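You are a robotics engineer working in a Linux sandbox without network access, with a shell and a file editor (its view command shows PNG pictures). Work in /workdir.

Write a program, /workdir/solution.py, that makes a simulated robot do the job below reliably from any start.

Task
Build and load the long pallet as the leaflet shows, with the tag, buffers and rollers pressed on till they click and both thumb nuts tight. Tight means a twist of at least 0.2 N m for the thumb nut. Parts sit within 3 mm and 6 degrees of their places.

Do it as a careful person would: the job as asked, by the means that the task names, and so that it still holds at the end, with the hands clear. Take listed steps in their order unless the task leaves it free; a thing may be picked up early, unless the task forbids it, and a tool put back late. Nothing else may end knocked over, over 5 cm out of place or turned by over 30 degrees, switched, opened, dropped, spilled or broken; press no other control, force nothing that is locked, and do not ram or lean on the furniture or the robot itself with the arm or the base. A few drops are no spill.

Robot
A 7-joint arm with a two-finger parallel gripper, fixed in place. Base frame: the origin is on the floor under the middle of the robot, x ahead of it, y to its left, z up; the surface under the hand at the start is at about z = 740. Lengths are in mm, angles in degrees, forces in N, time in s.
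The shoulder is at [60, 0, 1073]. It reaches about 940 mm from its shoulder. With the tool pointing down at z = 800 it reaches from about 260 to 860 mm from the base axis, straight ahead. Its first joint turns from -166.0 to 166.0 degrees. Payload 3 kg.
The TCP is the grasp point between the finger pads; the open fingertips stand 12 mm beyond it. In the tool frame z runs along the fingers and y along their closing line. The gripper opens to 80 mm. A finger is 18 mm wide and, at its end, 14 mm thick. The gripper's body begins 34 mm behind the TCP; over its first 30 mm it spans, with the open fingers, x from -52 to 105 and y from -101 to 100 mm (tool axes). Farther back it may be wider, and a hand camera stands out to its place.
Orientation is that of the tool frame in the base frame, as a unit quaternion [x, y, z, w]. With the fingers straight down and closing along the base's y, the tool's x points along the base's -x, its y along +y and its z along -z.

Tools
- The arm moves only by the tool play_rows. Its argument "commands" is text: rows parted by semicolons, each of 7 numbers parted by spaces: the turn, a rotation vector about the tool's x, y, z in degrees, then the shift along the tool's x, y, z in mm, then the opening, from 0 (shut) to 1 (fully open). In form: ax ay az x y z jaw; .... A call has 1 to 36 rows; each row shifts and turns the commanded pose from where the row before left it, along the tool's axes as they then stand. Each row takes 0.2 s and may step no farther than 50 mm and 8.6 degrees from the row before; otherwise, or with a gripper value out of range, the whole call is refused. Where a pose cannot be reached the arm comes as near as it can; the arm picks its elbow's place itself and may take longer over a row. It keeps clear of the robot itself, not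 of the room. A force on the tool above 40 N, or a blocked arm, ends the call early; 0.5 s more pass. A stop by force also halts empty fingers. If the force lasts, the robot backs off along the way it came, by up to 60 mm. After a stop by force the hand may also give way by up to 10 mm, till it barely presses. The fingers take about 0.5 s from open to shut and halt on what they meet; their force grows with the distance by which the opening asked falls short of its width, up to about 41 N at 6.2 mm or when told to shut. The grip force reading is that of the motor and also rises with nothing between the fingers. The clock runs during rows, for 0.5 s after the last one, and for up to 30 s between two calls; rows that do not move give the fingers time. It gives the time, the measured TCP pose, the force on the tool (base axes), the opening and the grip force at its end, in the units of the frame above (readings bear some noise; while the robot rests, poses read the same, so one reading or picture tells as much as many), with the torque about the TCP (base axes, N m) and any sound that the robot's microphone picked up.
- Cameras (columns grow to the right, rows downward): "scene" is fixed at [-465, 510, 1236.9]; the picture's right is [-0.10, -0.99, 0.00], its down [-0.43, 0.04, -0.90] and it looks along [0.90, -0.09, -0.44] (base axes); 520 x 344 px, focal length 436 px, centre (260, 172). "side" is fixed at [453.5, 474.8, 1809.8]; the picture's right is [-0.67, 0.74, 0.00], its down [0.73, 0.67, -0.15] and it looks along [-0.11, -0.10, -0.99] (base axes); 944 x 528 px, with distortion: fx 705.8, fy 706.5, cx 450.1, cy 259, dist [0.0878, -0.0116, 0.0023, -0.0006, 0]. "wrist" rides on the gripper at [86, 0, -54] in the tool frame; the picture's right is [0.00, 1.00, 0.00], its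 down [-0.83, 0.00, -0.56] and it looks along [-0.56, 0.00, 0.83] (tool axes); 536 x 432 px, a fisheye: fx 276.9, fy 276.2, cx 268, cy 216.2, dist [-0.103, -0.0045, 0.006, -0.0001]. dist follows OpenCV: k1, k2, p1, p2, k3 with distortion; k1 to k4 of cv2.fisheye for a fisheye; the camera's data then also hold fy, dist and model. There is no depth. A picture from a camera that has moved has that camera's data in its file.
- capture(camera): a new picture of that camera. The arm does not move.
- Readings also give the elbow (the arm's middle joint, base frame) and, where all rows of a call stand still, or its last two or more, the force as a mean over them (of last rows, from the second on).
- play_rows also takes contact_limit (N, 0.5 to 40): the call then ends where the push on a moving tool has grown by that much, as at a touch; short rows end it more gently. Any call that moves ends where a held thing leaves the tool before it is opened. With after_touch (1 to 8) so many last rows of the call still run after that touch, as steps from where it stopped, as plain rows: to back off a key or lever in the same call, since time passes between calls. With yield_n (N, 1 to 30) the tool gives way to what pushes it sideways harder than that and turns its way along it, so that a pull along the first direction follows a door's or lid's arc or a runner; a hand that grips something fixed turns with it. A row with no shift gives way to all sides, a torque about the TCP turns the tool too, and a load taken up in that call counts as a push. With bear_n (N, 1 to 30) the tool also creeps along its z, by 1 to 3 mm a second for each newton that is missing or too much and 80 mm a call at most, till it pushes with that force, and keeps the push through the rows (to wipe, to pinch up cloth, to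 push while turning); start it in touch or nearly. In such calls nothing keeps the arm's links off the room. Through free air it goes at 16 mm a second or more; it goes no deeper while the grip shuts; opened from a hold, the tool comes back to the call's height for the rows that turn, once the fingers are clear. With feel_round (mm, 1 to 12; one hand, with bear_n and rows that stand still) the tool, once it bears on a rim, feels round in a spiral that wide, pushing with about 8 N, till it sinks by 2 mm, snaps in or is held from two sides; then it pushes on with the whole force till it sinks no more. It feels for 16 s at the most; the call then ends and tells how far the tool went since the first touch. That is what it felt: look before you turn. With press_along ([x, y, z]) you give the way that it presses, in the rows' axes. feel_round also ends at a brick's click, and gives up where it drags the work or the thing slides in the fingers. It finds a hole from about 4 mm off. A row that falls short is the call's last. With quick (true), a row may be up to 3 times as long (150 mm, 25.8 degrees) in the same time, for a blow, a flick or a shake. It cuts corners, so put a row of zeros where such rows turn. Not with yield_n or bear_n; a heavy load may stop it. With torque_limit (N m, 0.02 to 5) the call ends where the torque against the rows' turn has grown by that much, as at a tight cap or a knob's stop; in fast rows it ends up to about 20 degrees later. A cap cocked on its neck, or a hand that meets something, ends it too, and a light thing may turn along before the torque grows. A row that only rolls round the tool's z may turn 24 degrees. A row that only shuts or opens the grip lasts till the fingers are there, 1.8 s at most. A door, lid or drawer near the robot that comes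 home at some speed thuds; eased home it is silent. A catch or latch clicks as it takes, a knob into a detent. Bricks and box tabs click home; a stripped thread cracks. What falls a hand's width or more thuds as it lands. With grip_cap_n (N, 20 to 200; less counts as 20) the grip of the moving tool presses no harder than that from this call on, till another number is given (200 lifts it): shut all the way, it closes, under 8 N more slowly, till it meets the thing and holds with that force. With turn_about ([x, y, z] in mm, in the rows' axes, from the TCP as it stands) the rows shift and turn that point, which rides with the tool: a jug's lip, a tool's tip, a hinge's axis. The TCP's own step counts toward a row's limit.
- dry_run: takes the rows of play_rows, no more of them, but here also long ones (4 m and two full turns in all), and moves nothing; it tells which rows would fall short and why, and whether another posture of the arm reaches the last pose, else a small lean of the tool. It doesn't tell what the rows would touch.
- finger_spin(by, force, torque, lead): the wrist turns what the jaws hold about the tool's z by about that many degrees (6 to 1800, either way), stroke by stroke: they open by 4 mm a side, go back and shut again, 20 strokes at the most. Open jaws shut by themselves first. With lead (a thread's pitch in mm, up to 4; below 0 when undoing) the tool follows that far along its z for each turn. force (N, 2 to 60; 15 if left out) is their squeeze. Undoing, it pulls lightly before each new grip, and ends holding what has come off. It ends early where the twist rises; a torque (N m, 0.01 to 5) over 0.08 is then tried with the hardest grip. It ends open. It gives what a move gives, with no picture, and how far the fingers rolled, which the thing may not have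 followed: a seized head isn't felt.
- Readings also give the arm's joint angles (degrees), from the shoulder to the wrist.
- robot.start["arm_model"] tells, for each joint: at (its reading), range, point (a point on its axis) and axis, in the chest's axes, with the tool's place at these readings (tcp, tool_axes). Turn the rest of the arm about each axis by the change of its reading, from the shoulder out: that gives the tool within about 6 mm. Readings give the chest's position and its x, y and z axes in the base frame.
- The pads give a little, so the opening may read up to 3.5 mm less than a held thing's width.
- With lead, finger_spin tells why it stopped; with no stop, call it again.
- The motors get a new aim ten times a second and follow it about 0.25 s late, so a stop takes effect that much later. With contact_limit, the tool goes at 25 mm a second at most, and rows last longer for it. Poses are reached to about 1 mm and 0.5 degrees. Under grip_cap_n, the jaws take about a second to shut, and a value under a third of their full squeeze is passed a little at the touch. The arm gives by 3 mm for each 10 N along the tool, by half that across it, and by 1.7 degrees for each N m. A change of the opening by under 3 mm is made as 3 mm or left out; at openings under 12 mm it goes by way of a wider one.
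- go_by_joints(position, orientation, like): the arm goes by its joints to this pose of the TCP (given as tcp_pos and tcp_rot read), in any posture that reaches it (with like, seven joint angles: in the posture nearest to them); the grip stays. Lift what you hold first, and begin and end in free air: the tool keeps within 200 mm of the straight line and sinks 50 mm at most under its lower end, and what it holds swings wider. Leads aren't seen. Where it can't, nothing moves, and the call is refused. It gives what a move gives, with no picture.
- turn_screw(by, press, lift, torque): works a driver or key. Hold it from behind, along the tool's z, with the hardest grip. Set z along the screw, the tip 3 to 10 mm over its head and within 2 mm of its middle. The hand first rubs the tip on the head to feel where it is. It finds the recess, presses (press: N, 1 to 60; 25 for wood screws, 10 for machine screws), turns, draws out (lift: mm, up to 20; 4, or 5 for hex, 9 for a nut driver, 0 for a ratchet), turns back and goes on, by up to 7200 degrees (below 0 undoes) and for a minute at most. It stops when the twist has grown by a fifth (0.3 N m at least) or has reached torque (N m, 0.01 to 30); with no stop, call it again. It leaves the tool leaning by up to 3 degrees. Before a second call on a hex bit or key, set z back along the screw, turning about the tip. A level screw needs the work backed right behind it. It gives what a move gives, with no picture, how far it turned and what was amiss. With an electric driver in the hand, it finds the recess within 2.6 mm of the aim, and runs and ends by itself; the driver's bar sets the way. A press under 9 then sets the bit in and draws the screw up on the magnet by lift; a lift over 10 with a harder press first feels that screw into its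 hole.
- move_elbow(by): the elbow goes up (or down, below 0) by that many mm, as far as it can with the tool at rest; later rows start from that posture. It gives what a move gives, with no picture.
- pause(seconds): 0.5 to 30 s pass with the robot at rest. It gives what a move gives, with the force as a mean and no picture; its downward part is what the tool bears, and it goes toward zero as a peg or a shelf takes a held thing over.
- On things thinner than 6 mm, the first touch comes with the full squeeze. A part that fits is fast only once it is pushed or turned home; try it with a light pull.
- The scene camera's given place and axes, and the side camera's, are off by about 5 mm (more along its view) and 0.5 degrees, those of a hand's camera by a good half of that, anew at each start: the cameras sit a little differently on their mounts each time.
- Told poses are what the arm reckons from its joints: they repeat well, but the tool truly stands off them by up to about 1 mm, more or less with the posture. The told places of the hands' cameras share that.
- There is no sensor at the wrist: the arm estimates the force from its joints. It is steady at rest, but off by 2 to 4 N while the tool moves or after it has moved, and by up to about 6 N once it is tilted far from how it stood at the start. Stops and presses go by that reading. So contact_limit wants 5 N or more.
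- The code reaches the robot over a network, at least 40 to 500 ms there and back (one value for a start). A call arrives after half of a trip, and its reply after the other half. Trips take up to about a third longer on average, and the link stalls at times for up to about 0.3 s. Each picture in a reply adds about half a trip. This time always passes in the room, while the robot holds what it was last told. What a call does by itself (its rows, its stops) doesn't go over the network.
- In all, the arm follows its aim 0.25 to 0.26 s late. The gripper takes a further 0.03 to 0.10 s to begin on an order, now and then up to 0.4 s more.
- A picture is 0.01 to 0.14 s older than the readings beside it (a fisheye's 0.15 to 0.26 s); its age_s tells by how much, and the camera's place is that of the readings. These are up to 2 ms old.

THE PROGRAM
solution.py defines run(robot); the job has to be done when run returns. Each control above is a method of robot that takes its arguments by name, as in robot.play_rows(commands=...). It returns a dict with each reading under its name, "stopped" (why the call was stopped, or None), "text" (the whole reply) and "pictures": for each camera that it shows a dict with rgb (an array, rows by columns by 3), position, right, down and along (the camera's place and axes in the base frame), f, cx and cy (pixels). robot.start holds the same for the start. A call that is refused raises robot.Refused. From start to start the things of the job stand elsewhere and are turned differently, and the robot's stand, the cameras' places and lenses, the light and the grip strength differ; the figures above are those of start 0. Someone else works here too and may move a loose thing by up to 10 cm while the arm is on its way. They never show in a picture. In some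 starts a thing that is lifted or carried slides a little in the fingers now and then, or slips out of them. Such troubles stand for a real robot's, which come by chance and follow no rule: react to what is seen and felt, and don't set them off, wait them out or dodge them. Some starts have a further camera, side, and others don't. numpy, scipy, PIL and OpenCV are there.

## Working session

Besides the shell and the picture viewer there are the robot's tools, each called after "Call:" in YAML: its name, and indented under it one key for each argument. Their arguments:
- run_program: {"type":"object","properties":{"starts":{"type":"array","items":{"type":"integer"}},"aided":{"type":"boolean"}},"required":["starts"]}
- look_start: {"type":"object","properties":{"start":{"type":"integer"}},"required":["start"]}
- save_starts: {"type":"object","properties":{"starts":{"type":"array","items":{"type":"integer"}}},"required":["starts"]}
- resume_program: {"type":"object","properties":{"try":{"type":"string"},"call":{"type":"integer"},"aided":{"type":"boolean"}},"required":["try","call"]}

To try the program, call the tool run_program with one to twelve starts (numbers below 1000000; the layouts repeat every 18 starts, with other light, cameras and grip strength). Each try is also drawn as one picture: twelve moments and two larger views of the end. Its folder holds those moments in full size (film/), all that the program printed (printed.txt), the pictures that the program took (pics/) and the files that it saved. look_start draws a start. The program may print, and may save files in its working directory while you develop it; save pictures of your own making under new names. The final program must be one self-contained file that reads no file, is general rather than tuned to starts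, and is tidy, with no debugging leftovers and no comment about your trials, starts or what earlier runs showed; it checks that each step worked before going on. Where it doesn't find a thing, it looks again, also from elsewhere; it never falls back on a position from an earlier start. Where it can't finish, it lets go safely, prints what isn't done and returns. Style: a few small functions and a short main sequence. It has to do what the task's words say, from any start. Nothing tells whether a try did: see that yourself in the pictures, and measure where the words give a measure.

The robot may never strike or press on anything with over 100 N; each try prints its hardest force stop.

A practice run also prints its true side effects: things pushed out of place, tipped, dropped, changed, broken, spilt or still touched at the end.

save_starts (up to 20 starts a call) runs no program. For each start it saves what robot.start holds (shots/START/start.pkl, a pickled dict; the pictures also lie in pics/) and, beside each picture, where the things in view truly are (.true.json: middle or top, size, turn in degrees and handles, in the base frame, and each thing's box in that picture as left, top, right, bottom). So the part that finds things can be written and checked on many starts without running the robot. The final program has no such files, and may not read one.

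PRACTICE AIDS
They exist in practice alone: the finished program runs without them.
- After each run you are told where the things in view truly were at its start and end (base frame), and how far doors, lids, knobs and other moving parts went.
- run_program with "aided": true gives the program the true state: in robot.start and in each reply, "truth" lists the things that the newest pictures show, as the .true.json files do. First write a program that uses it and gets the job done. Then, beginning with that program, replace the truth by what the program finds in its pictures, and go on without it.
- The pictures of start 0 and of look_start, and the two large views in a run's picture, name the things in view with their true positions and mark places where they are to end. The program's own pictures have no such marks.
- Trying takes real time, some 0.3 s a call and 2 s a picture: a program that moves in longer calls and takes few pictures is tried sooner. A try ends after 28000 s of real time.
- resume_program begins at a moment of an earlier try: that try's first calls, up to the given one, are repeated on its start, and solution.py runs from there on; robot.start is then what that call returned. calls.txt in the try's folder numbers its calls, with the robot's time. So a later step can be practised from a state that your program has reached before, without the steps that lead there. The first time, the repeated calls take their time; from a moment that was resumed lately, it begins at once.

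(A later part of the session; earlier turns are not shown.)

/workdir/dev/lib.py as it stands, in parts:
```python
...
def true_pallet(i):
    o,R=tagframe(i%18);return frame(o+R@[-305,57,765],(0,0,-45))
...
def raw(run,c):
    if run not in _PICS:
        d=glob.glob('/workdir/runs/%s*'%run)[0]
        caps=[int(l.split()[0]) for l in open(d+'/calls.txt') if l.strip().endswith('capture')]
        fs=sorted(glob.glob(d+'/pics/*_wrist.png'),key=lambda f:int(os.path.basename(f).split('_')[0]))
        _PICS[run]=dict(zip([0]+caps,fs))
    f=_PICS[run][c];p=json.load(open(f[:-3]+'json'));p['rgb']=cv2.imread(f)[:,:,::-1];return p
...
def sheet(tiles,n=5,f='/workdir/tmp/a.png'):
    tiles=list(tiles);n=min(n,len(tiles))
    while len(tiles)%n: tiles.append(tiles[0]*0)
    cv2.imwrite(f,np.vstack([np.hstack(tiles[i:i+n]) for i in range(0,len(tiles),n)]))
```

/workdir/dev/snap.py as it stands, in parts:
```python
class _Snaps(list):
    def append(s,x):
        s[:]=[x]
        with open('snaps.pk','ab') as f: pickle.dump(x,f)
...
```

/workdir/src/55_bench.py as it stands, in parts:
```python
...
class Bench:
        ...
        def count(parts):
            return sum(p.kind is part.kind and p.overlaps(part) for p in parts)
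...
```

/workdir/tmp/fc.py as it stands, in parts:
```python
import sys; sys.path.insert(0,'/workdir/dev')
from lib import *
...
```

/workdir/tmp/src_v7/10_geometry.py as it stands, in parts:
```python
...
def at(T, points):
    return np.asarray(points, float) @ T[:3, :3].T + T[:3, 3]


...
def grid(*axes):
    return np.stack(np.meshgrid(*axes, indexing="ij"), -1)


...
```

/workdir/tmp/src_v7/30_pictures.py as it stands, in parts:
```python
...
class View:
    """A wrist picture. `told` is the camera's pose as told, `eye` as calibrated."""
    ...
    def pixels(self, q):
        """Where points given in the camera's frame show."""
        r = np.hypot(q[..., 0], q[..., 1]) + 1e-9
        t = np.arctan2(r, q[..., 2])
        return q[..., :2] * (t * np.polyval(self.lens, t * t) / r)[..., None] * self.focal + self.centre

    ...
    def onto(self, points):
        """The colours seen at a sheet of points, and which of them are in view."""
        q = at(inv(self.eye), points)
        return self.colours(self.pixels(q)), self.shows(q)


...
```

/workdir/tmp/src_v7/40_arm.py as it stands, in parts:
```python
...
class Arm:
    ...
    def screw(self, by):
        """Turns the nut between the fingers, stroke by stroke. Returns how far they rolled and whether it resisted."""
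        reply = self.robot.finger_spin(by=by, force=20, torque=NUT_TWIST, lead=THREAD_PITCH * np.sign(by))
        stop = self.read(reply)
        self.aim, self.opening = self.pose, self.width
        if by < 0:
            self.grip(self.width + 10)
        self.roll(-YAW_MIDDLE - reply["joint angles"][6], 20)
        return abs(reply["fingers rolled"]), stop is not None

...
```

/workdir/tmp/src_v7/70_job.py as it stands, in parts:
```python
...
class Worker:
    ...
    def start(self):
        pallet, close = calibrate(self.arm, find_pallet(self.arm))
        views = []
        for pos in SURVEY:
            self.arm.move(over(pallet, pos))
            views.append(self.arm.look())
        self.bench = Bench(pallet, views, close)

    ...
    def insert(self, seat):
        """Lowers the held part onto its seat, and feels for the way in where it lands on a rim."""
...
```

Call:
run_program:
  starts: [172,173,174,175,176,177,178,179,180,181,182,183]

```text
start 172: the program ran to its end; ended at 1339 s after 571 calls; force stops 0; side effects: none; picture: runs/029_start172/film.png
truly, at the start (base frame, mm): dowel pin middle [501.0, 437.0, 765.0], turned -45.0 degrees; nest block middle [279.0, 831.0, 756.0], turned -44.0 degrees; terminal strip middle [86.0, 763.0, 756.0], turned 162.0 degrees; dowel pin middle [540.0, 398.0, 765.0], turned -45.0 degrees; nest block middle [228.0, 780.0, 756.0], turned -47.0 degrees; terminal strip middle [177.0, 629.0, 756.0], turned 160.0 degrees; sensor flag middle [537.0, 304.0, 768.0], turned -45.0 degrees; corner roller middle [403.0, 399.0, 755.0], turned 108.0 degrees; corner roller middle [626.0, 484.0, 755.0], turned -45.0 degrees; corner roller middle [564.0, 421.0, 755.0], turned 143.0 degrees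; corner roller middle [596.0, 551.0, 755.0], turned 101.0 degrees; end buffer middle [351.0, 472.0, 757.0], turned -159.0 degrees; thumb nut middle [657.0, 456.0, 756.0], turned -48.0 degrees; end buffer middle [468.0, 413.0, 757.0], turned -49.0 degrees; thumb nut middle [635.0, 253.0, 748.0], turned -37.0 degrees; data tag middle [585.0, 352.0, 758.0], turned -45.0 degrees
truly, at the end (base frame, mm): dowel pin middle [346.0, 631.0, 773.0], turned -18.0 degrees; nest block middle [390.0, 587.0, 774.0], turned -45.0 degrees; terminal strip middle [389.0, 587.0, 785.0], turned 135.0 degrees; dowel pin middle [387.0, 672.0, 773.0], turned 2.0 degrees; nest block middle [431.0, 628.0, 774.0], turned -45.0 degrees; terminal strip middle [430.0, 628.0, 785.0], turned 135.0 degrees; sensor flag middle [339.0, 594.0, 785.0], turned -45.0 degrees; corner roller middle [294.0, 654.0, 775.0], turned 134.0 degrees; corner roller middle [455.0, 492.0, 775.0], turned -33.0 degrees; corner roller middle [526.0, 562.0, 775.0], turned 145.0 degrees; corner roller middle [365.0, 724.0, 775.0], turned 136.0 degrees; end buffer middle [324.0, 695.0, 775.0], turned -46.0 degrees; thumb nut middle [474.0, 584.0, 785.0], turned -57.0 degrees; end buffer middle [496.0, 521.0, 775.0], turned -45.0 degrees; thumb nut middle [433.0, 543.0, 785.0], turned -22.0 degrees; data tag middle [344.0, 675.0, 767.0], turned 1.0 degrees
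The pallet is built and loaded.

start 173: the program ran to its end; ended at 1115 s after 484 calls; force stops 0; side effects: none; picture: runs/029_start173/film.png
truly, at the start (base frame, mm): dowel pin middle [571.0, 296.0, 765.0], turned -45.0 degrees; nest block middle [350.0, 689.0, 756.0], turned -44.0 degrees; terminal strip middle [251.0, 590.0, 756.0], turned -48.0 degrees; dowel pin middle [610.0, 257.0, 765.0], turned -45.0 degrees; nest block middle [301.0, 529.0, 756.0], turned 46.0 degrees; terminal strip middle [295.0, 394.0, 754.0], turned -16.0 degrees; sensor flag middle [608.0, 163.0, 768.0], turned -45.0 degrees; corner roller middle [614.0, 380.0, 755.0], turned -50.0 degrees; corner roller middle [697.0, 343.0, 755.0], turned -45.0 degrees; corner roller middle [528.0, 197.0, 755.0], turned -119.0 degrees; corner roller middle [592.0, 344.0, 755.0], turned 84.0 degrees; end buffer middle [497.0, 255.0, 757.0], turned 121.0 degrees; thumb nut middle [742.0, 297.0, 756.0], turned -45.0 degrees; end buffer middle [455.0, 281.0, 757.0], turned -160.0 degrees; thumb nut middle [729.0, 237.0, 756.0], turned -10.0 degrees; data tag middle [656.0, 211.0, 758.0], turned -45.0 degrees
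truly, at the end (base frame, mm): dowel pin middle [458.0, 531.0, 773.0], turned -22.0 degrees; nest block middle [501.0, 487.0, 774.0], turned -45.0 degrees; terminal strip middle [460.0, 447.0, 785.0], turned -45.0 degrees; dowel pin middle [416.0, 490.0, 773.0], turned -15.0 degrees; nest block middle [460.0, 447.0, 774.0], turned 135.0 degrees; terminal strip middle [501.0, 487.0, 785.0], turned -46.0 degrees; sensor flag middle [410.0, 453.0, 785.0], turned -45.0 degrees; corner roller middle [525.0, 350.0, 775.0], turned -37.0 degrees; corner roller middle [436.0, 583.0, 775.0], turned -13.0 degrees; corner roller middle [596.0, 421.0, 775.0], turned -105.0 degrees; corner roller middle [365.0, 512.0, 775.0], turned 83.0 degrees; end buffer middle [395.0, 553.0, 775.0], turned 135.0 degrees; thumb nut middle [545.0, 443.0, 785.0], turned -55.0 degrees; end buffer middle [566.0, 380.0, 775.0], turned 135.0 degrees; thumb nut middle [503.0, 402.0, 785.0], turned 1.0 degrees; data tag middle [414.0, 533.0, 767.0], turned 1.0 degrees
The pallet is built and loaded.

start 174: the program ran to its end; ended at 998 s after 420 calls; force stops 0; side effects: none; picture: runs/029_start174/film.png
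truly, at the start (base frame, mm): dowel pin middle [571.0, 296.0, 765.0], turned -45.0 degrees; nest block middle [350.0, 689.0, 756.0], turned -44.0 degrees; terminal strip middle [251.0, 590.0, 756.0], turned -48.0 degrees; dowel pin middle [610.0, 257.0, 765.0], turned -45.0 degrees; nest block middle [299.0, 639.0, 756.0], turned -47.0 degrees; terminal strip middle [223.0, 521.0, 756.0], turned 174.0 degrees; sensor flag middle [608.0, 163.0, 768.0], turned -45.0 degrees; corner roller middle [424.0, 318.0, 755.0], turned 67.0 degrees; corner roller middle [545.0, 534.0, 755.0], turned -42.0 degrees; corner roller middle [691.0, 381.0, 755.0], turned -5.0 degrees; corner roller middle [464.0, 270.0, 755.0], turned 55.0 degrees; end buffer middle [517.0, 282.0, 757.0], turned 137.0 degrees; thumb nut middle [670.0, 300.0, 756.0], turned 47.0 degrees; end buffer middle [558.0, 237.0, 757.0], turned -152.0 degrees; thumb nut middle [714.0, 101.0, 748.0], turned -138.0 degrees; data tag middle [656.0, 211.0, 758.0], turned -45.0 degrees
truly, at the end (base frame, mm): dowel pin middle [417.0, 490.0, 773.0], turned -15.0 degrees; nest block middle [461.0, 446.0, 774.0], turned -45.0 degrees; terminal strip middle [460.0, 446.0, 785.0], turned -45.0 degrees; dowel pin middle [458.0, 531.0, 773.0], turned -12.0 degrees; nest block middle [502.0, 486.0, 774.0], turned -45.0 degrees; terminal strip middle [502.0, 486.0, 785.0], turned 135.0 degrees; sensor flag middle [410.0, 452.0, 785.0], turned -45.0 degrees; corner roller middle [436.0, 583.0, 775.0], turned 85.0 degrees; corner roller middle [526.0, 350.0, 775.0], turned -51.0 degrees; corner roller middle [365.0, 512.0, 775.0], turned 22.0 degrees; corner roller middle [597.0, 421.0, 775.0], turned 60.0 degrees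; end buffer middle [567.0, 380.0, 775.0], turned 135.0 degrees; thumb nut middle [545.0, 443.0, 785.0], turned 42.0 degrees; end buffer middle [395.0, 553.0, 775.0], turned -45.0 degrees; thumb nut middle [504.0, 402.0, 785.0], turned -132.0 degrees; data tag middle [414.0, 533.0, 767.0], turned 17.0 degrees
The pallet is built and loaded.

start 175: the program ran to its end; ended at 1319 s after 511 calls; force stops 0; side effects: none; picture: runs/029_start175/film.png
truly, at the start (base frame, mm): dowel pin middle [571.0, 366.0, 765.0], turned -45.0 degrees; nest block middle [374.0, 764.0, 756.0], turned 138.0 degrees; terminal strip middle [251.0, 661.0, 756.0], turned -48.0 degrees; dowel pin middle [610.0, 327.0, 765.0], turned -45.0 degrees; nest block middle [328.0, 707.0, 756.0], turned -44.0 degrees; terminal strip middle [291.0, 460.0, 753.0], turned -29.0 degrees; sensor flag middle [608.0, 233.0, 768.0], turned -45.0 degrees; corner roller middle [697.0, 403.0, 755.0], turned -69.0 degrees; corner roller middle [564.0, 590.0, 755.0], turned -54.0 degrees; corner roller middle [592.0, 398.0, 755.0], turned 15.0 degrees; corner roller middle [654.0, 371.0, 755.0], turned -45.0 degrees; end buffer middle [499.0, 358.0, 757.0], turned -96.0 degrees; thumb nut middle [764.0, 351.0, 756.0], turned 101.0 degrees; end buffer middle [534.0, 310.0, 757.0], turned 169.0 degrees; thumb nut middle [566.0, 193.0, 753.0], turned -45.0 degrees; data tag middle [656.0, 281.0, 758.0], turned -45.0 degrees
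truly, at the end (base frame, mm): dowel pin middle [417.0, 561.0, 773.0], turned -24.0 degrees; nest block middle [461.0, 517.0, 774.0], turned 135.0 degrees; terminal strip middle [460.0, 517.0, 785.0], turned -45.0 degrees; dowel pin middle [458.0, 602.0, 773.0], turned 0.0 degrees; nest block middle [501.0, 557.0, 774.0], turned -46.0 degrees; terminal strip middle [502.0, 557.0, 785.0], turned -45.0 degrees; sensor flag middle [410.0, 524.0, 785.0], turned -45.0 degrees; corner roller middle [596.0, 492.0, 775.0], turned -61.0 degrees; corner roller middle [525.0, 421.0, 775.0], turned -69.0 degrees; corner roller middle [365.0, 583.0, 775.0], turned 25.0 degrees; corner roller middle [436.0, 654.0, 775.0], turned -10.0 degrees; end buffer middle [395.0, 624.0, 775.0], turned -45.0 degrees; thumb nut middle [545.0, 514.0, 785.0], turned 98.0 degrees; end buffer middle [567.0, 451.0, 775.0], turned 135.0 degrees; thumb nut middle [504.0, 473.0, 785.0], turned -58.0 degrees; data tag middle [415.0, 604.0, 767.0], turned -4.0 degrees
The pallet is built and loaded.

start 176: the program ran to its end; ended at 1130 s after 448 calls; force stops 0; side effects: none; picture: runs/029_start176/film.png
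truly, at the start (base frame, mm): dowel pin middle [571.0, 437.0, 765.0], turned -45.0 degrees; nest block middle [350.0, 831.0, 756.0], turned -44.0 degrees; terminal strip middle [136.0, 678.0, 748.0], turned -43.0 degrees; dowel pin middle [610.0, 398.0, 765.0], turned -45.0 degrees; nest block middle [299.0, 780.0, 756.0], turned -47.0 degrees; terminal strip middle [246.0, 624.0, 756.0], turned 180.0 degrees; sensor flag middle [608.0, 304.0, 768.0], turned -45.0 degrees; corner roller middle [496.0, 416.0, 755.0], turned 65.0 degrees; corner roller middle [663.0, 505.0, 755.0], turned -132.0 degrees; corner roller middle [409.0, 465.0, 755.0], turned 92.0 degrees; corner roller middle [541.0, 325.0, 755.0], turned 102.0 degrees; end buffer middle [696.0, 475.0, 757.0], turned -61.0 degrees; thumb nut middle [773.0, 456.0, 756.0], turned -29.0 degrees; end buffer middle [581.0, 375.0, 757.0], turned 73.0 degrees; thumb nut middle [714.0, 368.0, 756.0], turned -42.0 degrees; data tag middle [656.0, 352.0, 758.0], turned -45.0 degrees
truly, at the end (base frame, mm): dowel pin middle [417.0, 632.0, 773.0], turned -22.0 degrees; nest block middle [460.0, 587.0, 774.0], turned -45.0 degrees; terminal strip middle [460.0, 587.0, 785.0], turned -45.0 degrees; dowel pin middle [458.0, 672.0, 773.0], turned -30.0 degrees; nest block middle [502.0, 628.0, 774.0], turned -45.0 degrees; terminal strip middle [501.0, 628.0, 785.0], turned 135.0 degrees; sensor flag middle [410.0, 594.0, 785.0], turned -46.0 degrees; corner roller middle [436.0, 724.0, 775.0], turned 85.0 degrees; corner roller middle [526.0, 492.0, 775.0], turned -126.0 degrees; corner roller middle [597.0, 562.0, 775.0], turned 89.0 degrees; corner roller middle [365.0, 654.0, 775.0], turned 138.0 degrees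; end buffer middle [567.0, 521.0, 775.0], turned -45.0 degrees; thumb nut middle [504.0, 544.0, 785.0], turned -37.0 degrees; end buffer middle [395.0, 695.0, 775.0], turned 135.0 degrees; thumb nut middle [545.0, 584.0, 785.0], turned -41.0 degrees; data tag middle [415.0, 675.0, 767.0], turned 13.0 degrees
The pallet is built and loaded.

start 177: the program ran to its end; ended at 1373 s after 609 calls; force stops 0; side effects: none; picture: runs/029_start177/film.png
truly, at the start (base frame, mm): dowel pin middle [607.0, 331.0, 765.0], turned -45.0 degrees; nest block middle [385.0, 725.0, 756.0], turned -44.0 degrees; terminal strip middle [272.0, 549.0, 756.0], turned -66.0 degrees; dowel pin middle [646.0, 292.0, 765.0], turned -45.0 degrees; nest block middle [334.0, 674.0, 756.0], turned -47.0 degrees; terminal strip middle [177.0, 623.0, 756.0], turned 118.0 degrees; sensor flag middle [643.0, 198.0, 768.0], turned -45.0 degrees; corner roller middle [693.0, 417.0, 755.0], turned -45.0 degrees; corner roller middle [561.0, 312.0, 755.0], turned 114.0 degrees; corner roller middle [624.0, 360.0, 755.0], turned 69.0 degrees; corner roller middle [677.0, 313.0, 755.0], turned -85.0 degrees; end buffer middle [519.0, 339.0, 757.0], turned 137.0 degrees; thumb nut middle [774.0, 301.0, 756.0], turned -48.0 degrees; end buffer middle [617.0, 271.0, 757.0], turned -121.0 degrees; thumb nut middle [593.0, 149.0, 748.0], turned 170.0 degrees; data tag middle [692.0, 246.0, 758.0], turned -45.0 degrees
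truly, at the end (base frame, mm): dowel pin middle [493.0, 567.0, 773.0], turned -16.0 degrees; nest block middle [495.0, 482.0, 774.0], turned -45.0 degrees; terminal strip middle [495.0, 482.0, 785.0], turned -45.0 degrees; dowel pin middle [452.0, 526.0, 773.0], turned -19.0 degrees; nest block middle [537.0, 522.0, 774.0], turned -46.0 degrees; terminal strip middle [537.0, 522.0, 785.0], turned 135.0 degrees; sensor flag middle [445.0, 488.0, 785.0], turned -45.0 degrees; corner roller middle [400.0, 548.0, 775.0], turned -11.0 degrees; corner roller middle [471.0, 618.0, 775.0], turned 135.0 degrees; corner roller middle [561.0, 386.0, 775.0], turned 73.0 degrees; corner roller middle [632.0, 457.0, 775.0], turned -73.0 degrees; end buffer middle [602.0, 416.0, 775.0], turned 135.0 degrees; thumb nut middle [581.0, 479.0, 785.0], turned -50.0 degrees; end buffer middle [430.0, 589.0, 775.0], turned -45.0 degrees; thumb nut middle [540.0, 438.0, 785.0], turned 172.0 degrees; data tag middle [450.0, 569.0, 767.0], turned 9.0 degrees
The pallet is built and loaded.

start 178: the program ran to its end; ended at 1087 s after 430 calls; force stops 0; side effects: none; picture: runs/029_start178/film.png
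truly, at the start (base frame, mm): dowel pin middle [430.0, 366.0, 765.0], turned -45.0 degrees; nest block middle [209.0, 760.0, 756.0], turned -43.0 degrees; terminal strip middle [112.0, 569.0, 756.0], turned -174.0 degrees; dowel pin middle [469.0, 327.0, 765.0], turned -45.0 degrees; nest block middle [100.0, 776.0, 756.0], turned -40.0 degrees; terminal strip middle [131.0, 487.0, 754.0], turned -141.0 degrees; sensor flag middle [467.0, 233.0, 768.0], turned -45.0 degrees; corner roller middle [516.0, 453.0, 755.0], turned -45.0 degrees; corner roller middle [348.0, 331.0, 755.0], turned 128.0 degrees; corner roller middle [511.0, 501.0, 755.0], turned -18.0 degrees; corner roller middle [477.0, 397.0, 755.0], turned -111.0 degrees; end buffer middle [269.0, 385.0, 757.0], turned 129.0 degrees; thumb nut middle [415.0, 209.0, 749.0], turned 45.0 degrees; end buffer middle [421.0, 279.0, 757.0], turned -45.0 degrees; thumb nut middle [573.0, 149.0, 748.0], turned 32.0 degrees; data tag middle [515.0, 281.0, 758.0], turned -45.0 degrees
truly, at the end (base frame, mm): dowel pin middle [276.0, 560.0, 773.0], turned -26.0 degrees; nest block middle [320.0, 516.0, 774.0], turned -45.0 degrees; terminal strip middle [319.0, 516.0, 785.0], turned 135.0 degrees; dowel pin middle [317.0, 601.0, 773.0], turned -11.0 degrees; nest block middle [361.0, 557.0, 774.0], turned -45.0 degrees; terminal strip middle [361.0, 557.0, 785.0], turned -45.0 degrees; sensor flag middle [269.0, 523.0, 785.0], turned -45.0 degrees; corner roller middle [295.0, 653.0, 775.0], turned -15.0 degrees; corner roller middle [455.0, 491.0, 775.0], turned 125.0 degrees; corner roller middle [384.0, 421.0, 775.0], turned 3.0 degrees; corner roller middle [224.0, 583.0, 775.0], turned -82.0 degrees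; end buffer middle [254.0, 623.0, 775.0], turned 135.0 degrees; thumb nut middle [363.0, 472.0, 785.0], turned 49.0 degrees; end buffer middle [426.0, 450.0, 775.0], turned -46.0 degrees; thumb nut middle [404.0, 513.0, 785.0], turned 43.0 degrees; data tag middle [274.0, 604.0, 767.0], turned 1.0 degrees
The pallet is built and loaded.

start 179: the program ran to its end; ended at 1732 s after 730 calls; force stops 0; side effects: none; picture: runs/029_start179/film.png
truly, at the start (base frame, mm): dowel pin middle [571.0, 366.0, 765.0], turned -45.0 degrees; nest block middle [350.0, 760.0, 756.0], turned -43.0 degrees; terminal strip middle [267.0, 518.0, 756.0], turned -107.0 degrees; dowel pin middle [610.0, 327.0, 765.0], turned -45.0 degrees; nest block middle [299.0, 709.0, 756.0], turned -47.0 degrees; terminal strip middle [246.0, 629.0, 756.0], turned -125.0 degrees; sensor flag middle [608.0, 233.0, 768.0], turned -45.0 degrees; corner roller middle [573.0, 578.0, 755.0], turned 133.0 degrees; corner roller middle [697.0, 414.0, 755.0], turned -45.0 degrees; corner roller middle [472.0, 355.0, 755.0], turned 162.0 degrees; corner roller middle [621.0, 399.0, 755.0], turned 177.0 degrees; end buffer middle [523.0, 318.0, 757.0], turned -45.0 degrees; thumb nut middle [735.0, 351.0, 756.0], turned 65.0 degrees; end buffer middle [562.0, 279.0, 757.0], turned -45.0 degrees; thumb nut middle [763.0, 200.0, 748.0], turned -9.0 degrees; data tag middle [656.0, 281.0, 758.0], turned -45.0 degrees
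truly, at the end (base frame, mm): dowel pin middle [458.0, 602.0, 773.0], turned -30.0 degrees; nest block middle [460.0, 517.0, 774.0], turned -45.0 degrees; terminal strip middle [460.0, 517.0, 785.0], turned -45.0 degrees; dowel pin middle [416.0, 561.0, 773.0], turned -14.0 degrees; nest block middle [502.0, 558.0, 774.0], turned -45.0 degrees; terminal strip middle [501.0, 558.0, 785.0], turned -45.0 degrees; sensor flag middle [410.0, 524.0, 785.0], turned -45.0 degrees; corner roller middle [365.0, 583.0, 775.0], turned 144.0 degrees; corner roller middle [436.0, 654.0, 775.0], turned 0.0 degrees; corner roller middle [597.0, 492.0, 775.0], turned 166.0 degrees; corner roller middle [526.0, 422.0, 775.0], turned -178.0 degrees; end buffer middle [395.0, 624.0, 775.0], turned -45.0 degrees; thumb nut middle [504.0, 473.0, 785.0], turned 109.0 degrees; end buffer middle [567.0, 451.0, 775.0], turned 135.0 degrees; thumb nut middle [545.0, 514.0, 785.0], turned -4.0 degrees; data tag middle [414.0, 604.0, 767.0], turned -30.0 degrees
The pallet is built and loaded.

start 180: the program ran to its end; ended at 1184 s after 505 calls; force stops 0; side effects: none; picture: runs/029_start180/film.png
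truly, at the start (base frame, mm): dowel pin middle [501.0, 296.0, 765.0], turned -45.0 degrees; nest block middle [279.0, 689.0, 756.0], turned -44.0 degrees; terminal strip middle [211.0, 442.0, 756.0], turned 5.0 degrees; dowel pin middle [540.0, 257.0, 765.0], turned -45.0 degrees; nest block middle [187.0, 680.0, 756.0], turned -30.0 degrees; terminal strip middle [99.0, 564.0, 756.0], turned 15.0 degrees; sensor flag middle [537.0, 163.0, 768.0], turned -45.0 degrees; corner roller middle [309.0, 366.0, 755.0], turned -7.0 degrees; corner roller middle [569.0, 358.0, 755.0], turned 57.0 degrees; corner roller middle [582.0, 286.0, 755.0], turned 52.0 degrees; corner roller middle [599.0, 415.0, 755.0], turned -26.0 degrees; end buffer middle [410.0, 245.0, 757.0], turned 87.0 degrees; thumb nut middle [682.0, 350.0, 753.0], turned 153.0 degrees; end buffer middle [490.0, 251.0, 757.0], turned 70.0 degrees; thumb nut middle [643.0, 115.0, 748.0], turned -28.0 degrees; data tag middle [585.0, 211.0, 758.0], turned -45.0 degrees
truly, at the end (base frame, mm): dowel pin middle [387.0, 530.0, 773.0], turned -39.0 degrees; nest block middle [389.0, 446.0, 774.0], turned -45.0 degrees; terminal strip middle [389.0, 446.0, 785.0], turned -46.0 degrees; dowel pin middle [346.0, 490.0, 773.0], turned -21.0 degrees; nest block middle [431.0, 486.0, 774.0], turned -45.0 degrees; terminal strip middle [430.0, 487.0, 785.0], turned -45.0 degrees; sensor flag middle [339.0, 453.0, 785.0], turned 135.0 degrees; corner roller middle [526.0, 421.0, 775.0], turned -26.0 degrees; corner roller middle [455.0, 350.0, 775.0], turned 64.0 degrees; corner roller middle [294.0, 512.0, 775.0], turned 86.0 degrees; corner roller middle [365.0, 582.0, 775.0], turned -4.0 degrees; end buffer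 middle [324.0, 553.0, 775.0], turned 135.0 degrees; thumb nut middle [433.0, 402.0, 785.0], turned -150.0 degrees; end buffer middle [496.0, 380.0, 775.0], turned 135.0 degrees; thumb nut middle [474.0, 443.0, 785.0], turned -12.0 degrees; data tag middle [344.0, 533.0, 767.0], turned 6.0 degrees
The pallet is built and loaded.

start 181: the program ran to its end; ended at 1315 s after 481 calls; force stops 0; side effects: none; picture: runs/029_start181/film.png
truly, at the start (base frame, mm): dowel pin middle [536.0, 331.0, 765.0], turned -45.0 degrees; nest block middle [315.0, 725.0, 756.0], turned -44.0 degrees; terminal strip middle [97.0, 605.0, 756.0], turned 18.0 degrees; dowel pin middle [575.0, 292.0, 765.0], turned -45.0 degrees; nest block middle [264.0, 674.0, 756.0], turned -47.0 degrees; terminal strip middle [188.0, 487.0, 752.0], turned -26.0 degrees; sensor flag middle [573.0, 198.0, 768.0], turned -45.0 degrees; corner roller middle [587.0, 369.0, 755.0], turned -31.0 degrees; corner roller middle [667.0, 400.0, 755.0], turned -7.0 degrees; corner roller middle [353.0, 390.0, 755.0], turned 134.0 degrees; corner roller middle [619.0, 336.0, 755.0], turned -45.0 degrees; end buffer middle [530.0, 273.0, 757.0], turned 36.0 degrees; thumb nut middle [708.0, 361.0, 756.0], turned -87.0 degrees; end buffer middle [460.0, 318.0, 757.0], turned 141.0 degrees; thumb nut middle [678.0, 198.0, 748.0], turned 118.0 degrees; data tag middle [621.0, 246.0, 758.0], turned -45.0 degrees
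truly, at the end (base frame, mm): dowel pin middle [381.0, 525.0, 773.0], turned -23.0 degrees; nest block middle [466.0, 523.0, 774.0], turned -45.0 degrees; terminal strip middle [425.0, 481.0, 785.0], turned -45.0 degrees; dowel pin middle [423.0, 566.0, 773.0], turned -24.0 degrees; nest block middle [426.0, 481.0, 774.0], turned -45.0 degrees; terminal strip middle [467.0, 522.0, 785.0], turned -45.0 degrees; sensor flag middle [375.0, 488.0, 785.0], turned 135.0 degrees; corner roller middle [491.0, 386.0, 775.0], turned -31.0 degrees; corner roller middle [562.0, 456.0, 775.0], turned -5.0 degrees; corner roller middle [401.0, 618.0, 775.0], turned 136.0 degrees; corner roller middle [330.0, 547.0, 775.0], turned -21.0 degrees; end buffer middle [360.0, 588.0, 775.0], turned 135.0 degrees; thumb nut middle [510.0, 478.0, 785.0], turned -92.0 degrees; end buffer middle [532.0, 415.0, 775.0], turned 135.0 degrees; thumb nut middle [469.0, 438.0, 785.0], turned 135.0 degrees; data tag middle [379.0, 569.0, 767.0], turned -1.0 degrees
The pallet is built and loaded.

start 182: the program ran to its end; ended at 1415 s after 500 calls; force stops 0; side effects: none; picture: runs/029_start182/film.png
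truly, at the start (base frame, mm): dowel pin middle [465.0, 402.0, 765.0], turned -45.0 degrees; nest block middle [244.0, 795.0, 756.0], turned -44.0 degrees; terminal strip middle [179.0, 661.0, 756.0], turned -31.0 degrees; dowel pin middle [504.0, 363.0, 765.0], turned -45.0 degrees; nest block middle [193.0, 745.0, 756.0], turned -47.0 degrees; terminal strip middle [53.0, 634.0, 754.0], turned 32.0 degrees; sensor flag middle [502.0, 269.0, 768.0], turned -45.0 degrees; corner roller middle [448.0, 367.0, 755.0], turned -117.0 degrees; corner roller middle [590.0, 449.0, 755.0], turned -45.0 degrees; corner roller middle [446.0, 634.0, 755.0], turned -40.0 degrees; corner roller middle [554.0, 431.0, 755.0], turned -25.0 degrees; end buffer middle [499.0, 452.0, 757.0], turned -165.0 degrees; thumb nut middle [651.0, 432.0, 756.0], turned 122.0 degrees; end buffer middle [414.0, 322.0, 757.0], turned 76.0 degrees; thumb nut middle [638.0, 295.0, 748.0], turned 53.0 degrees; data tag middle [550.0, 317.0, 758.0], turned -45.0 degrees
truly, at the end (base frame, mm): dowel pin middle [310.0, 596.0, 773.0], turned -21.0 degrees; nest block middle [354.0, 552.0, 774.0], turned -45.0 degrees; terminal strip middle [354.0, 553.0, 785.0], turned -45.0 degrees; dowel pin middle [352.0, 637.0, 773.0], turned -24.0 degrees; nest block middle [396.0, 593.0, 774.0], turned -45.0 degrees; terminal strip middle [395.0, 593.0, 785.0], turned 135.0 degrees; sensor flag middle [304.0, 558.0, 785.0], turned -45.0 degrees; corner roller middle [419.0, 456.0, 775.0], turned -100.0 degrees; corner roller middle [259.0, 618.0, 775.0], turned -8.0 degrees; corner roller middle [330.0, 689.0, 775.0], turned -51.0 degrees; corner roller middle [490.0, 527.0, 775.0], turned -15.0 degrees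; end buffer middle [460.0, 486.0, 775.0], turned 134.0 degrees; thumb nut middle [439.0, 549.0, 785.0], turned 128.0 degrees; end buffer middle [289.0, 659.0, 775.0], turned 135.0 degrees; thumb nut middle [398.0, 508.0, 785.0], turned 69.0 degrees; data tag middle [308.0, 639.0, 767.0], turned 2.0 degrees
The pallet is built and loaded.

start 183: the program ran to its end; ended at 1176 s after 470 calls; force stops 0; side effects: none; picture: runs/029_start183/film.png
truly, at the start (base frame, mm): dowel pin middle [430.0, 366.0, 765.0], turned -45.0 degrees; nest block middle [209.0, 760.0, 756.0], turned -44.0 degrees; terminal strip middle [110.0, 661.0, 756.0], turned -48.0 degrees; dowel pin middle [469.0, 327.0, 765.0], turned -45.0 degrees; nest block middle [158.0, 709.0, 756.0], turned -47.0 degrees; terminal strip middle [-1.0, 641.0, 756.0], turned 122.0 degrees; sensor flag middle [467.0, 233.0, 768.0], turned -45.0 degrees; corner roller middle [434.0, 410.0, 755.0], turned 22.0 degrees; corner roller middle [572.0, 431.0, 755.0], turned 161.0 degrees; corner roller middle [353.0, 346.0, 755.0], turned -51.0 degrees; corner roller middle [521.0, 441.0, 755.0], turned -141.0 degrees; end buffer middle [532.0, 482.0, 757.0], turned -127.0 degrees; thumb nut middle [631.0, 365.0, 756.0], turned 141.0 degrees; end buffer middle [383.0, 310.0, 757.0], turned 10.0 degrees; thumb nut middle [537.0, 165.0, 748.0], turned -134.0 degrees; data tag middle [515.0, 281.0, 758.0], turned -45.0 degrees
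truly, at the end (base frame, mm): dowel pin middle [316.0, 602.0, 773.0], turned -30.0 degrees; nest block middle [319.0, 517.0, 774.0], turned -45.0 degrees; terminal strip middle [318.0, 517.0, 785.0], turned -45.0 degrees; dowel pin middle [275.0, 561.0, 773.0], turned -15.0 degrees; nest block middle [360.0, 558.0, 774.0], turned -46.0 degrees; terminal strip middle [360.0, 558.0, 785.0], turned 134.0 degrees; sensor flag middle [268.0, 523.0, 785.0], turned -45.0 degrees; corner roller middle [384.0, 421.0, 775.0], turned 60.0 degrees; corner roller middle [223.0, 583.0, 775.0], turned -161.0 degrees; corner roller middle [294.0, 653.0, 775.0], turned -39.0 degrees; corner roller middle [455.0, 491.0, 775.0], turned -128.0 degrees; end buffer middle [253.0, 624.0, 775.0], turned -45.0 degrees; thumb nut middle [362.0, 472.0, 785.0], turned 146.0 degrees; end buffer middle [425.0, 450.0, 775.0], turned -45.0 degrees; thumb nut middle [403.0, 513.0, 785.0], turned -115.0 degrees; data tag middle [273.0, 604.0, 767.0], turned -3.0 degrees
The pallet is built and loaded.
```

```bash
cd /workdir && ls runs/029_start172 runs/029_start172/film | head -40; tail -5 runs/029_start172/calls.txt; cat runs/029_start172/printed.txt | head; python3 - <<'E'
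import cv2,numpy as np
T=[]
for s in range(172,184):
    im=cv2.imread(f'/workdir/runs/029_start{s}/film.png')
    c=im[690:860,800:1100].copy();c=cv2.resize(c,None,fx=1.4,fy=1.4);cv2.putText(c,str(s),(4,18),0,.6,(0,0,255),2);T.append(c)
import glob,os
T=[]
for s in range(172,184):
    fs=sorted(glob.glob(f'/workdir/runs/029_start{s}/pics/*_wrist.png'),key=lambda f:int(os.path.basename(f).split('_')[0]))
    c=cv2.convertScaleAbs(cv2.imread(fs[-1])[20:340,48:488],alpha=1.25);cv2.putText(c,str(s),(4,18),0,.6,(0,0,255),2);T.append(c)
cv2.imwrite('/workdir/tmp/a.png',np.vstack([np.hstack(T[i:i+3]) for i in range(0,12,3)]))
E
```

```text
runs/029_start172:
calls.txt
film
film.png
pics
printed.txt
solution.py

runs/029_start172/film:
00_0s.png
01_40s.png
02_106s.png
03_147s.png
04_206s.png
05_286s.png
06_360s.png
07_498s.png
08_717s.png
09_941s.png
10_1182s.png
11_1339s.png
567 1333.5 s capture
568 1334.8 s play_rows
569 1334.8 s capture
570 1337.3 s play_rows
571 1338.5 s play_rows
The pallet is built and loaded.
```

View /workdir/tmp/a.png

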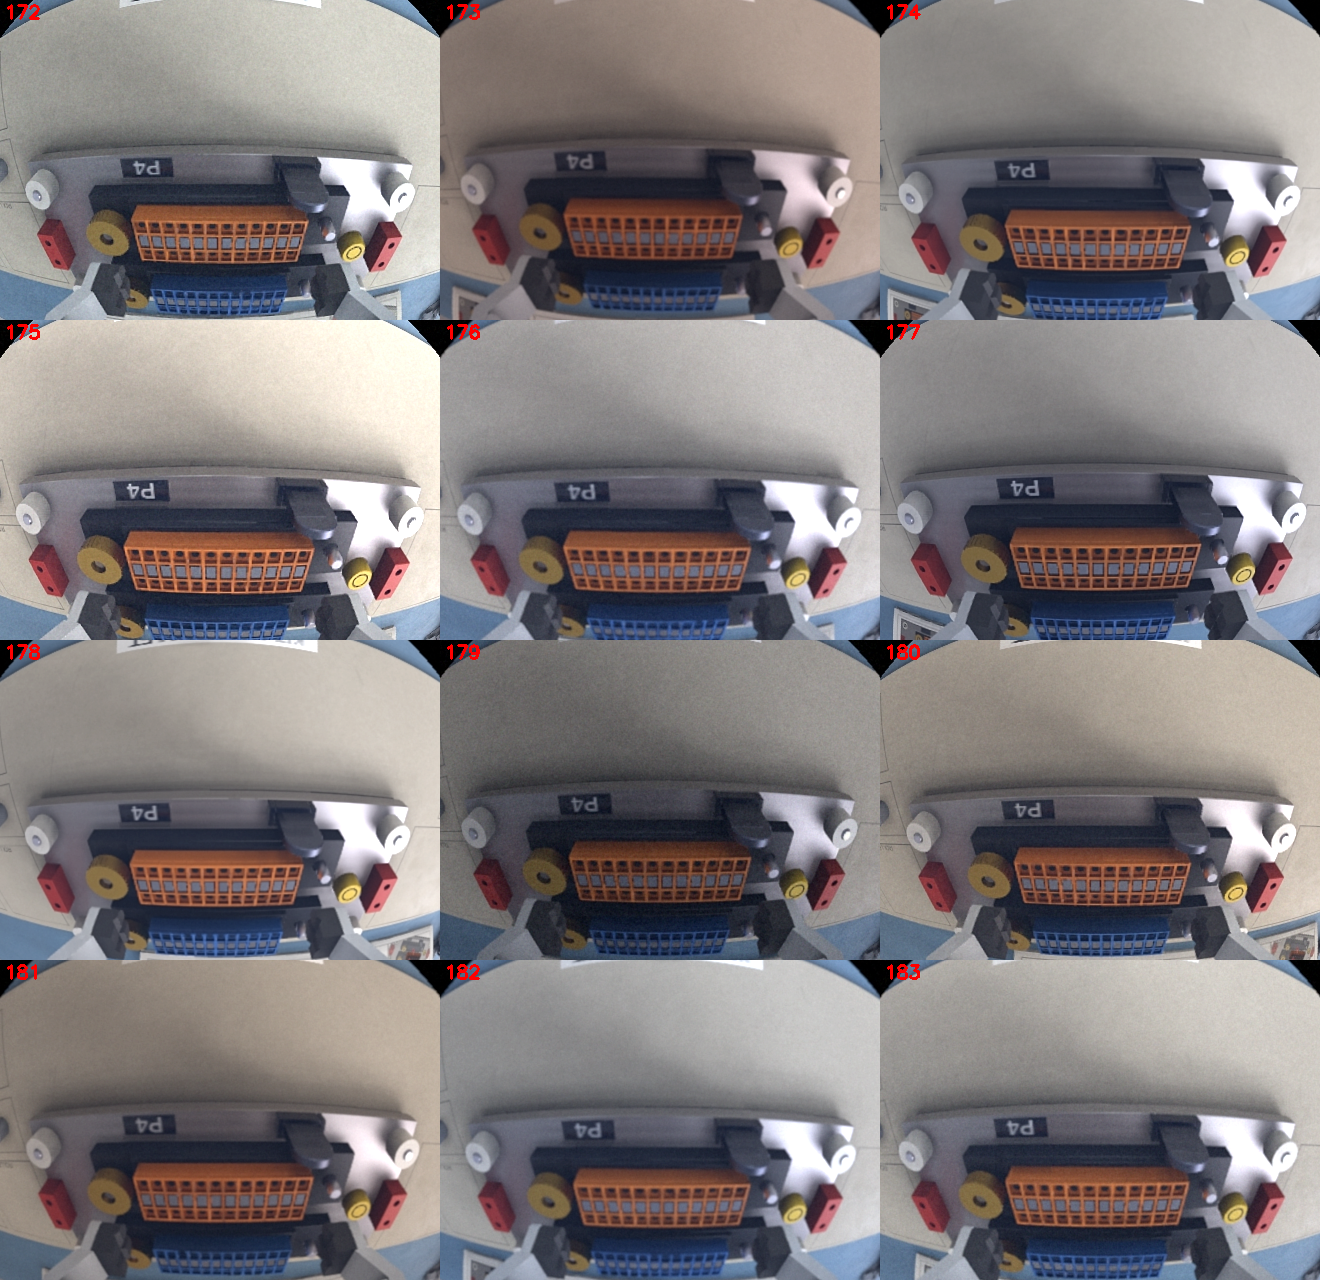

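```bash
cd /workdir && cat > tmp/fd.py <<'E'
import sys,re; sys.path.insert(0,'/workdir/dev')
from lib import *
T=[]
for s in range(172,184):
    run=f'029_start{s}'
    calls=[l.split() for l in open(f'/workdir/runs/{run}/calls.txt')]
    code=''.join({'capture':'c','play_rows':'p','dry_run':'d','finger_spin':'s'}.get(c[-1],'?') for c in calls)
    found=[m.start()+1 for m in re.finditer(r'(p{1,2}c){13,}',code)][1:]
    print(s,'spins',code.count('s'),[(f,calls[f-1][1],code[max(0,f-22):f-1]) for f in found])
    for f in found:
        last=max(i+1 for i in range(f-1) if code[i]=='c')
        c=cv2.convertScaleAbs(raw(run,last)['rgb'][100:400,108:428,::-1].copy(),alpha=1.2);cv2.putText(c,f'{s} #{last} (search {f})',(4,18),0,.55,(0,0,255),2);T.append(c)
sheet(T,4)
E
python3 tmp/fd.py
```

```text
172 spins 6 [(212, '336.0', 'pppppppcpcdpcdppppppp'), (295, '463.3', 'pcpppppppcpcdpcdppppp')]
173 spins 6 []
174 spins 6 []
175 spins 6 [(152, '294.8', 'pcppppppppdpcdppppppp')]
176 spins 6 []
177 spins 6 [(143, '235.9', 'pppppcppppppdpcdppppp'), (291, '454.1', 'pppppppcpcdpcdppppppp'), (333, '566.2', 'pcpcpcpcpcpcpcpcpcpcp')]
178 spins 6 []
179 spins 6 [(59, '153.7', 'ppcpcppppppppppcppppp'), (147, '297.5', 'cpppppppdpcdpppppppcp'), (349, '674.6', 'pcppppppppdpcdppppppp'), (535, '1074.6', 'pppppppcpcdpcdppppppp')]
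180 spins 6 [(269, '444.6', 'pppppcpcdpcdppppppppp')]
181 spins 6 [(250, '533.7', 'pcdpcdpppppppcppppppp')]
182 spins 6 [(183, '374.2', 'pcpppppppppdpcdpppppp')]
183 spins 6 [(176, '296.4', 'ppcpppppppppdpcdppppp')]
```

View /workdir/tmp/a.png

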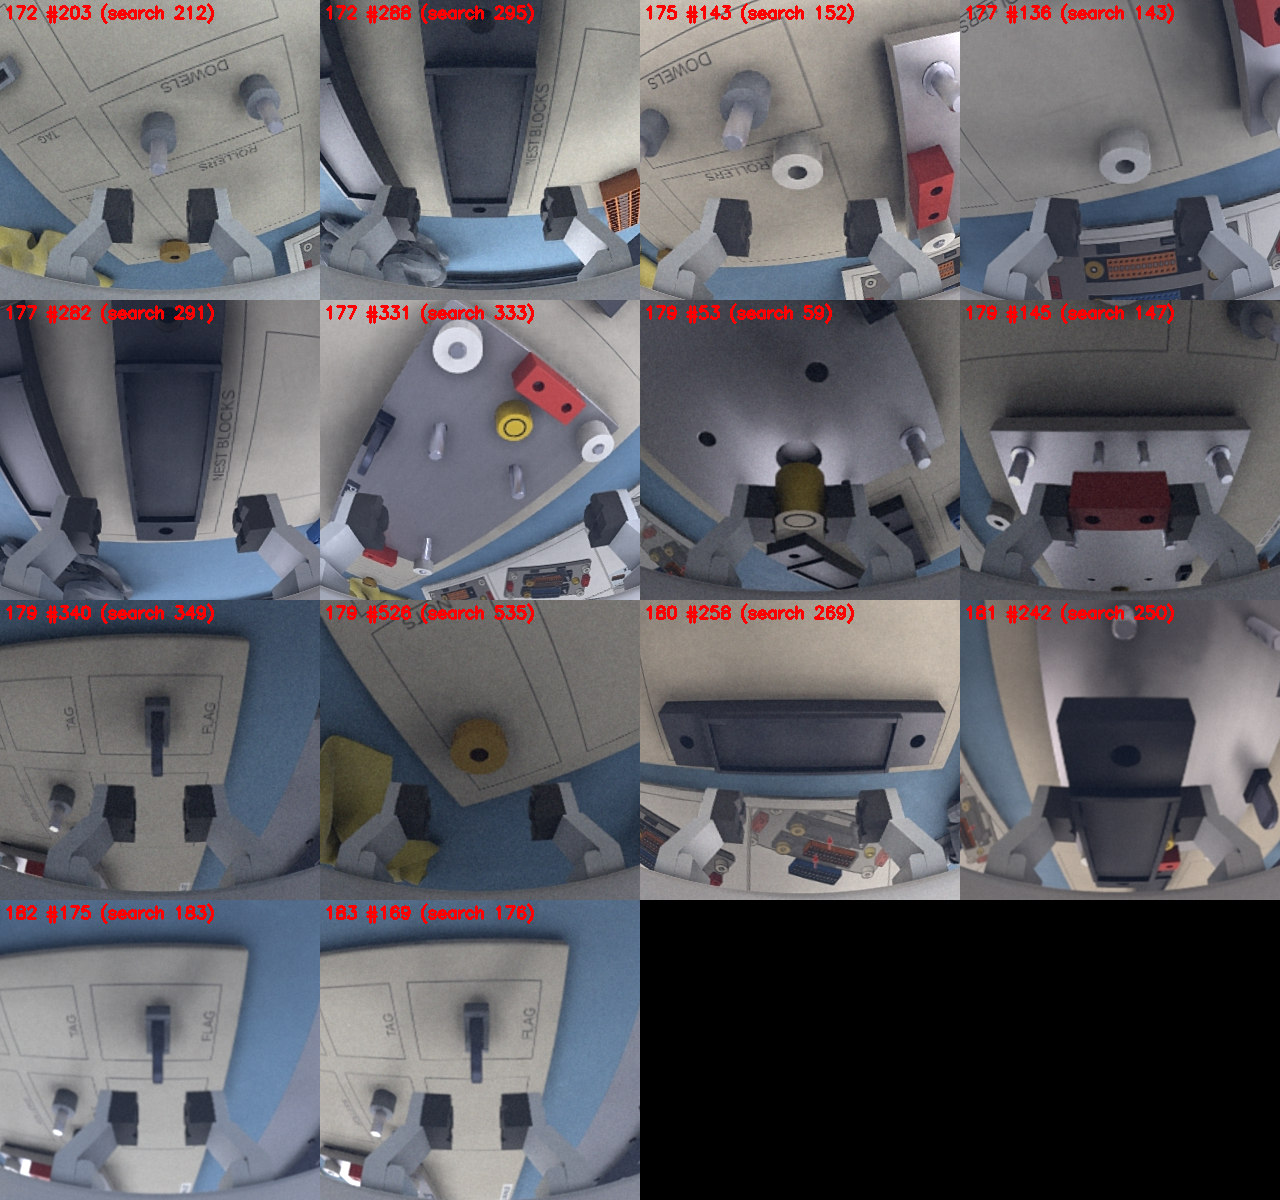

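```bash
cd /workdir && cat > tmp/fe.py <<'E'
import sys,re; sys.path.insert(0,'/workdir/dev')
from lib import *
E=[(172,212,'dowel'),(172,295,'block'),(175,152,'roller'),(177,143,'roller'),(177,291,'block'),(179,59,'tag'),(179,147,'buffer'),(179,349,'flag'),(179,535,'nut'),(180,269,'block'),(181,250,'block'),(182,183,'flag'),(183,176,'flag')]
T=[]
for s,f,what in E:
    run=f'029_start{s}';P=true_pallet(s)
    caps=[int(l.split()[0]) for l in open(f'/workdir/runs/{run}/calls.txt') if l.strip().endswith('capture')]
    caps=[c for c in caps if c>=f][:8]
    pts=grid(np.arange(170,-230,-1.7),np.arange(-480,480,1.5),[-12])[:,:,0][...,[1,0,2]]
    tot=0;w=0
    for c in caps:
        v=View(raw(run,c));rgb,sh=v.onto(at(P,pts));k=sh*(200/norm(at(P,pts)-v.eye[:3,3],axis=2))**14*(v.pixels(at(inv(v.eye)@P,pts))[...,1]<280)
        tot=tot+k[...,None]*rgb;w=w+k
    im=cv2.convertScaleAbs((tot/(w[...,None]+1e-20))[:,:,::-1],alpha=1.2).copy();cv2.putText(im,f'{s} #{f} {what}',(4,16),0,.55,(0,0,255),2);T.append(im)
sheet(T,2)
E
python3 tmp/fe.py
```

```text
(no output)
```

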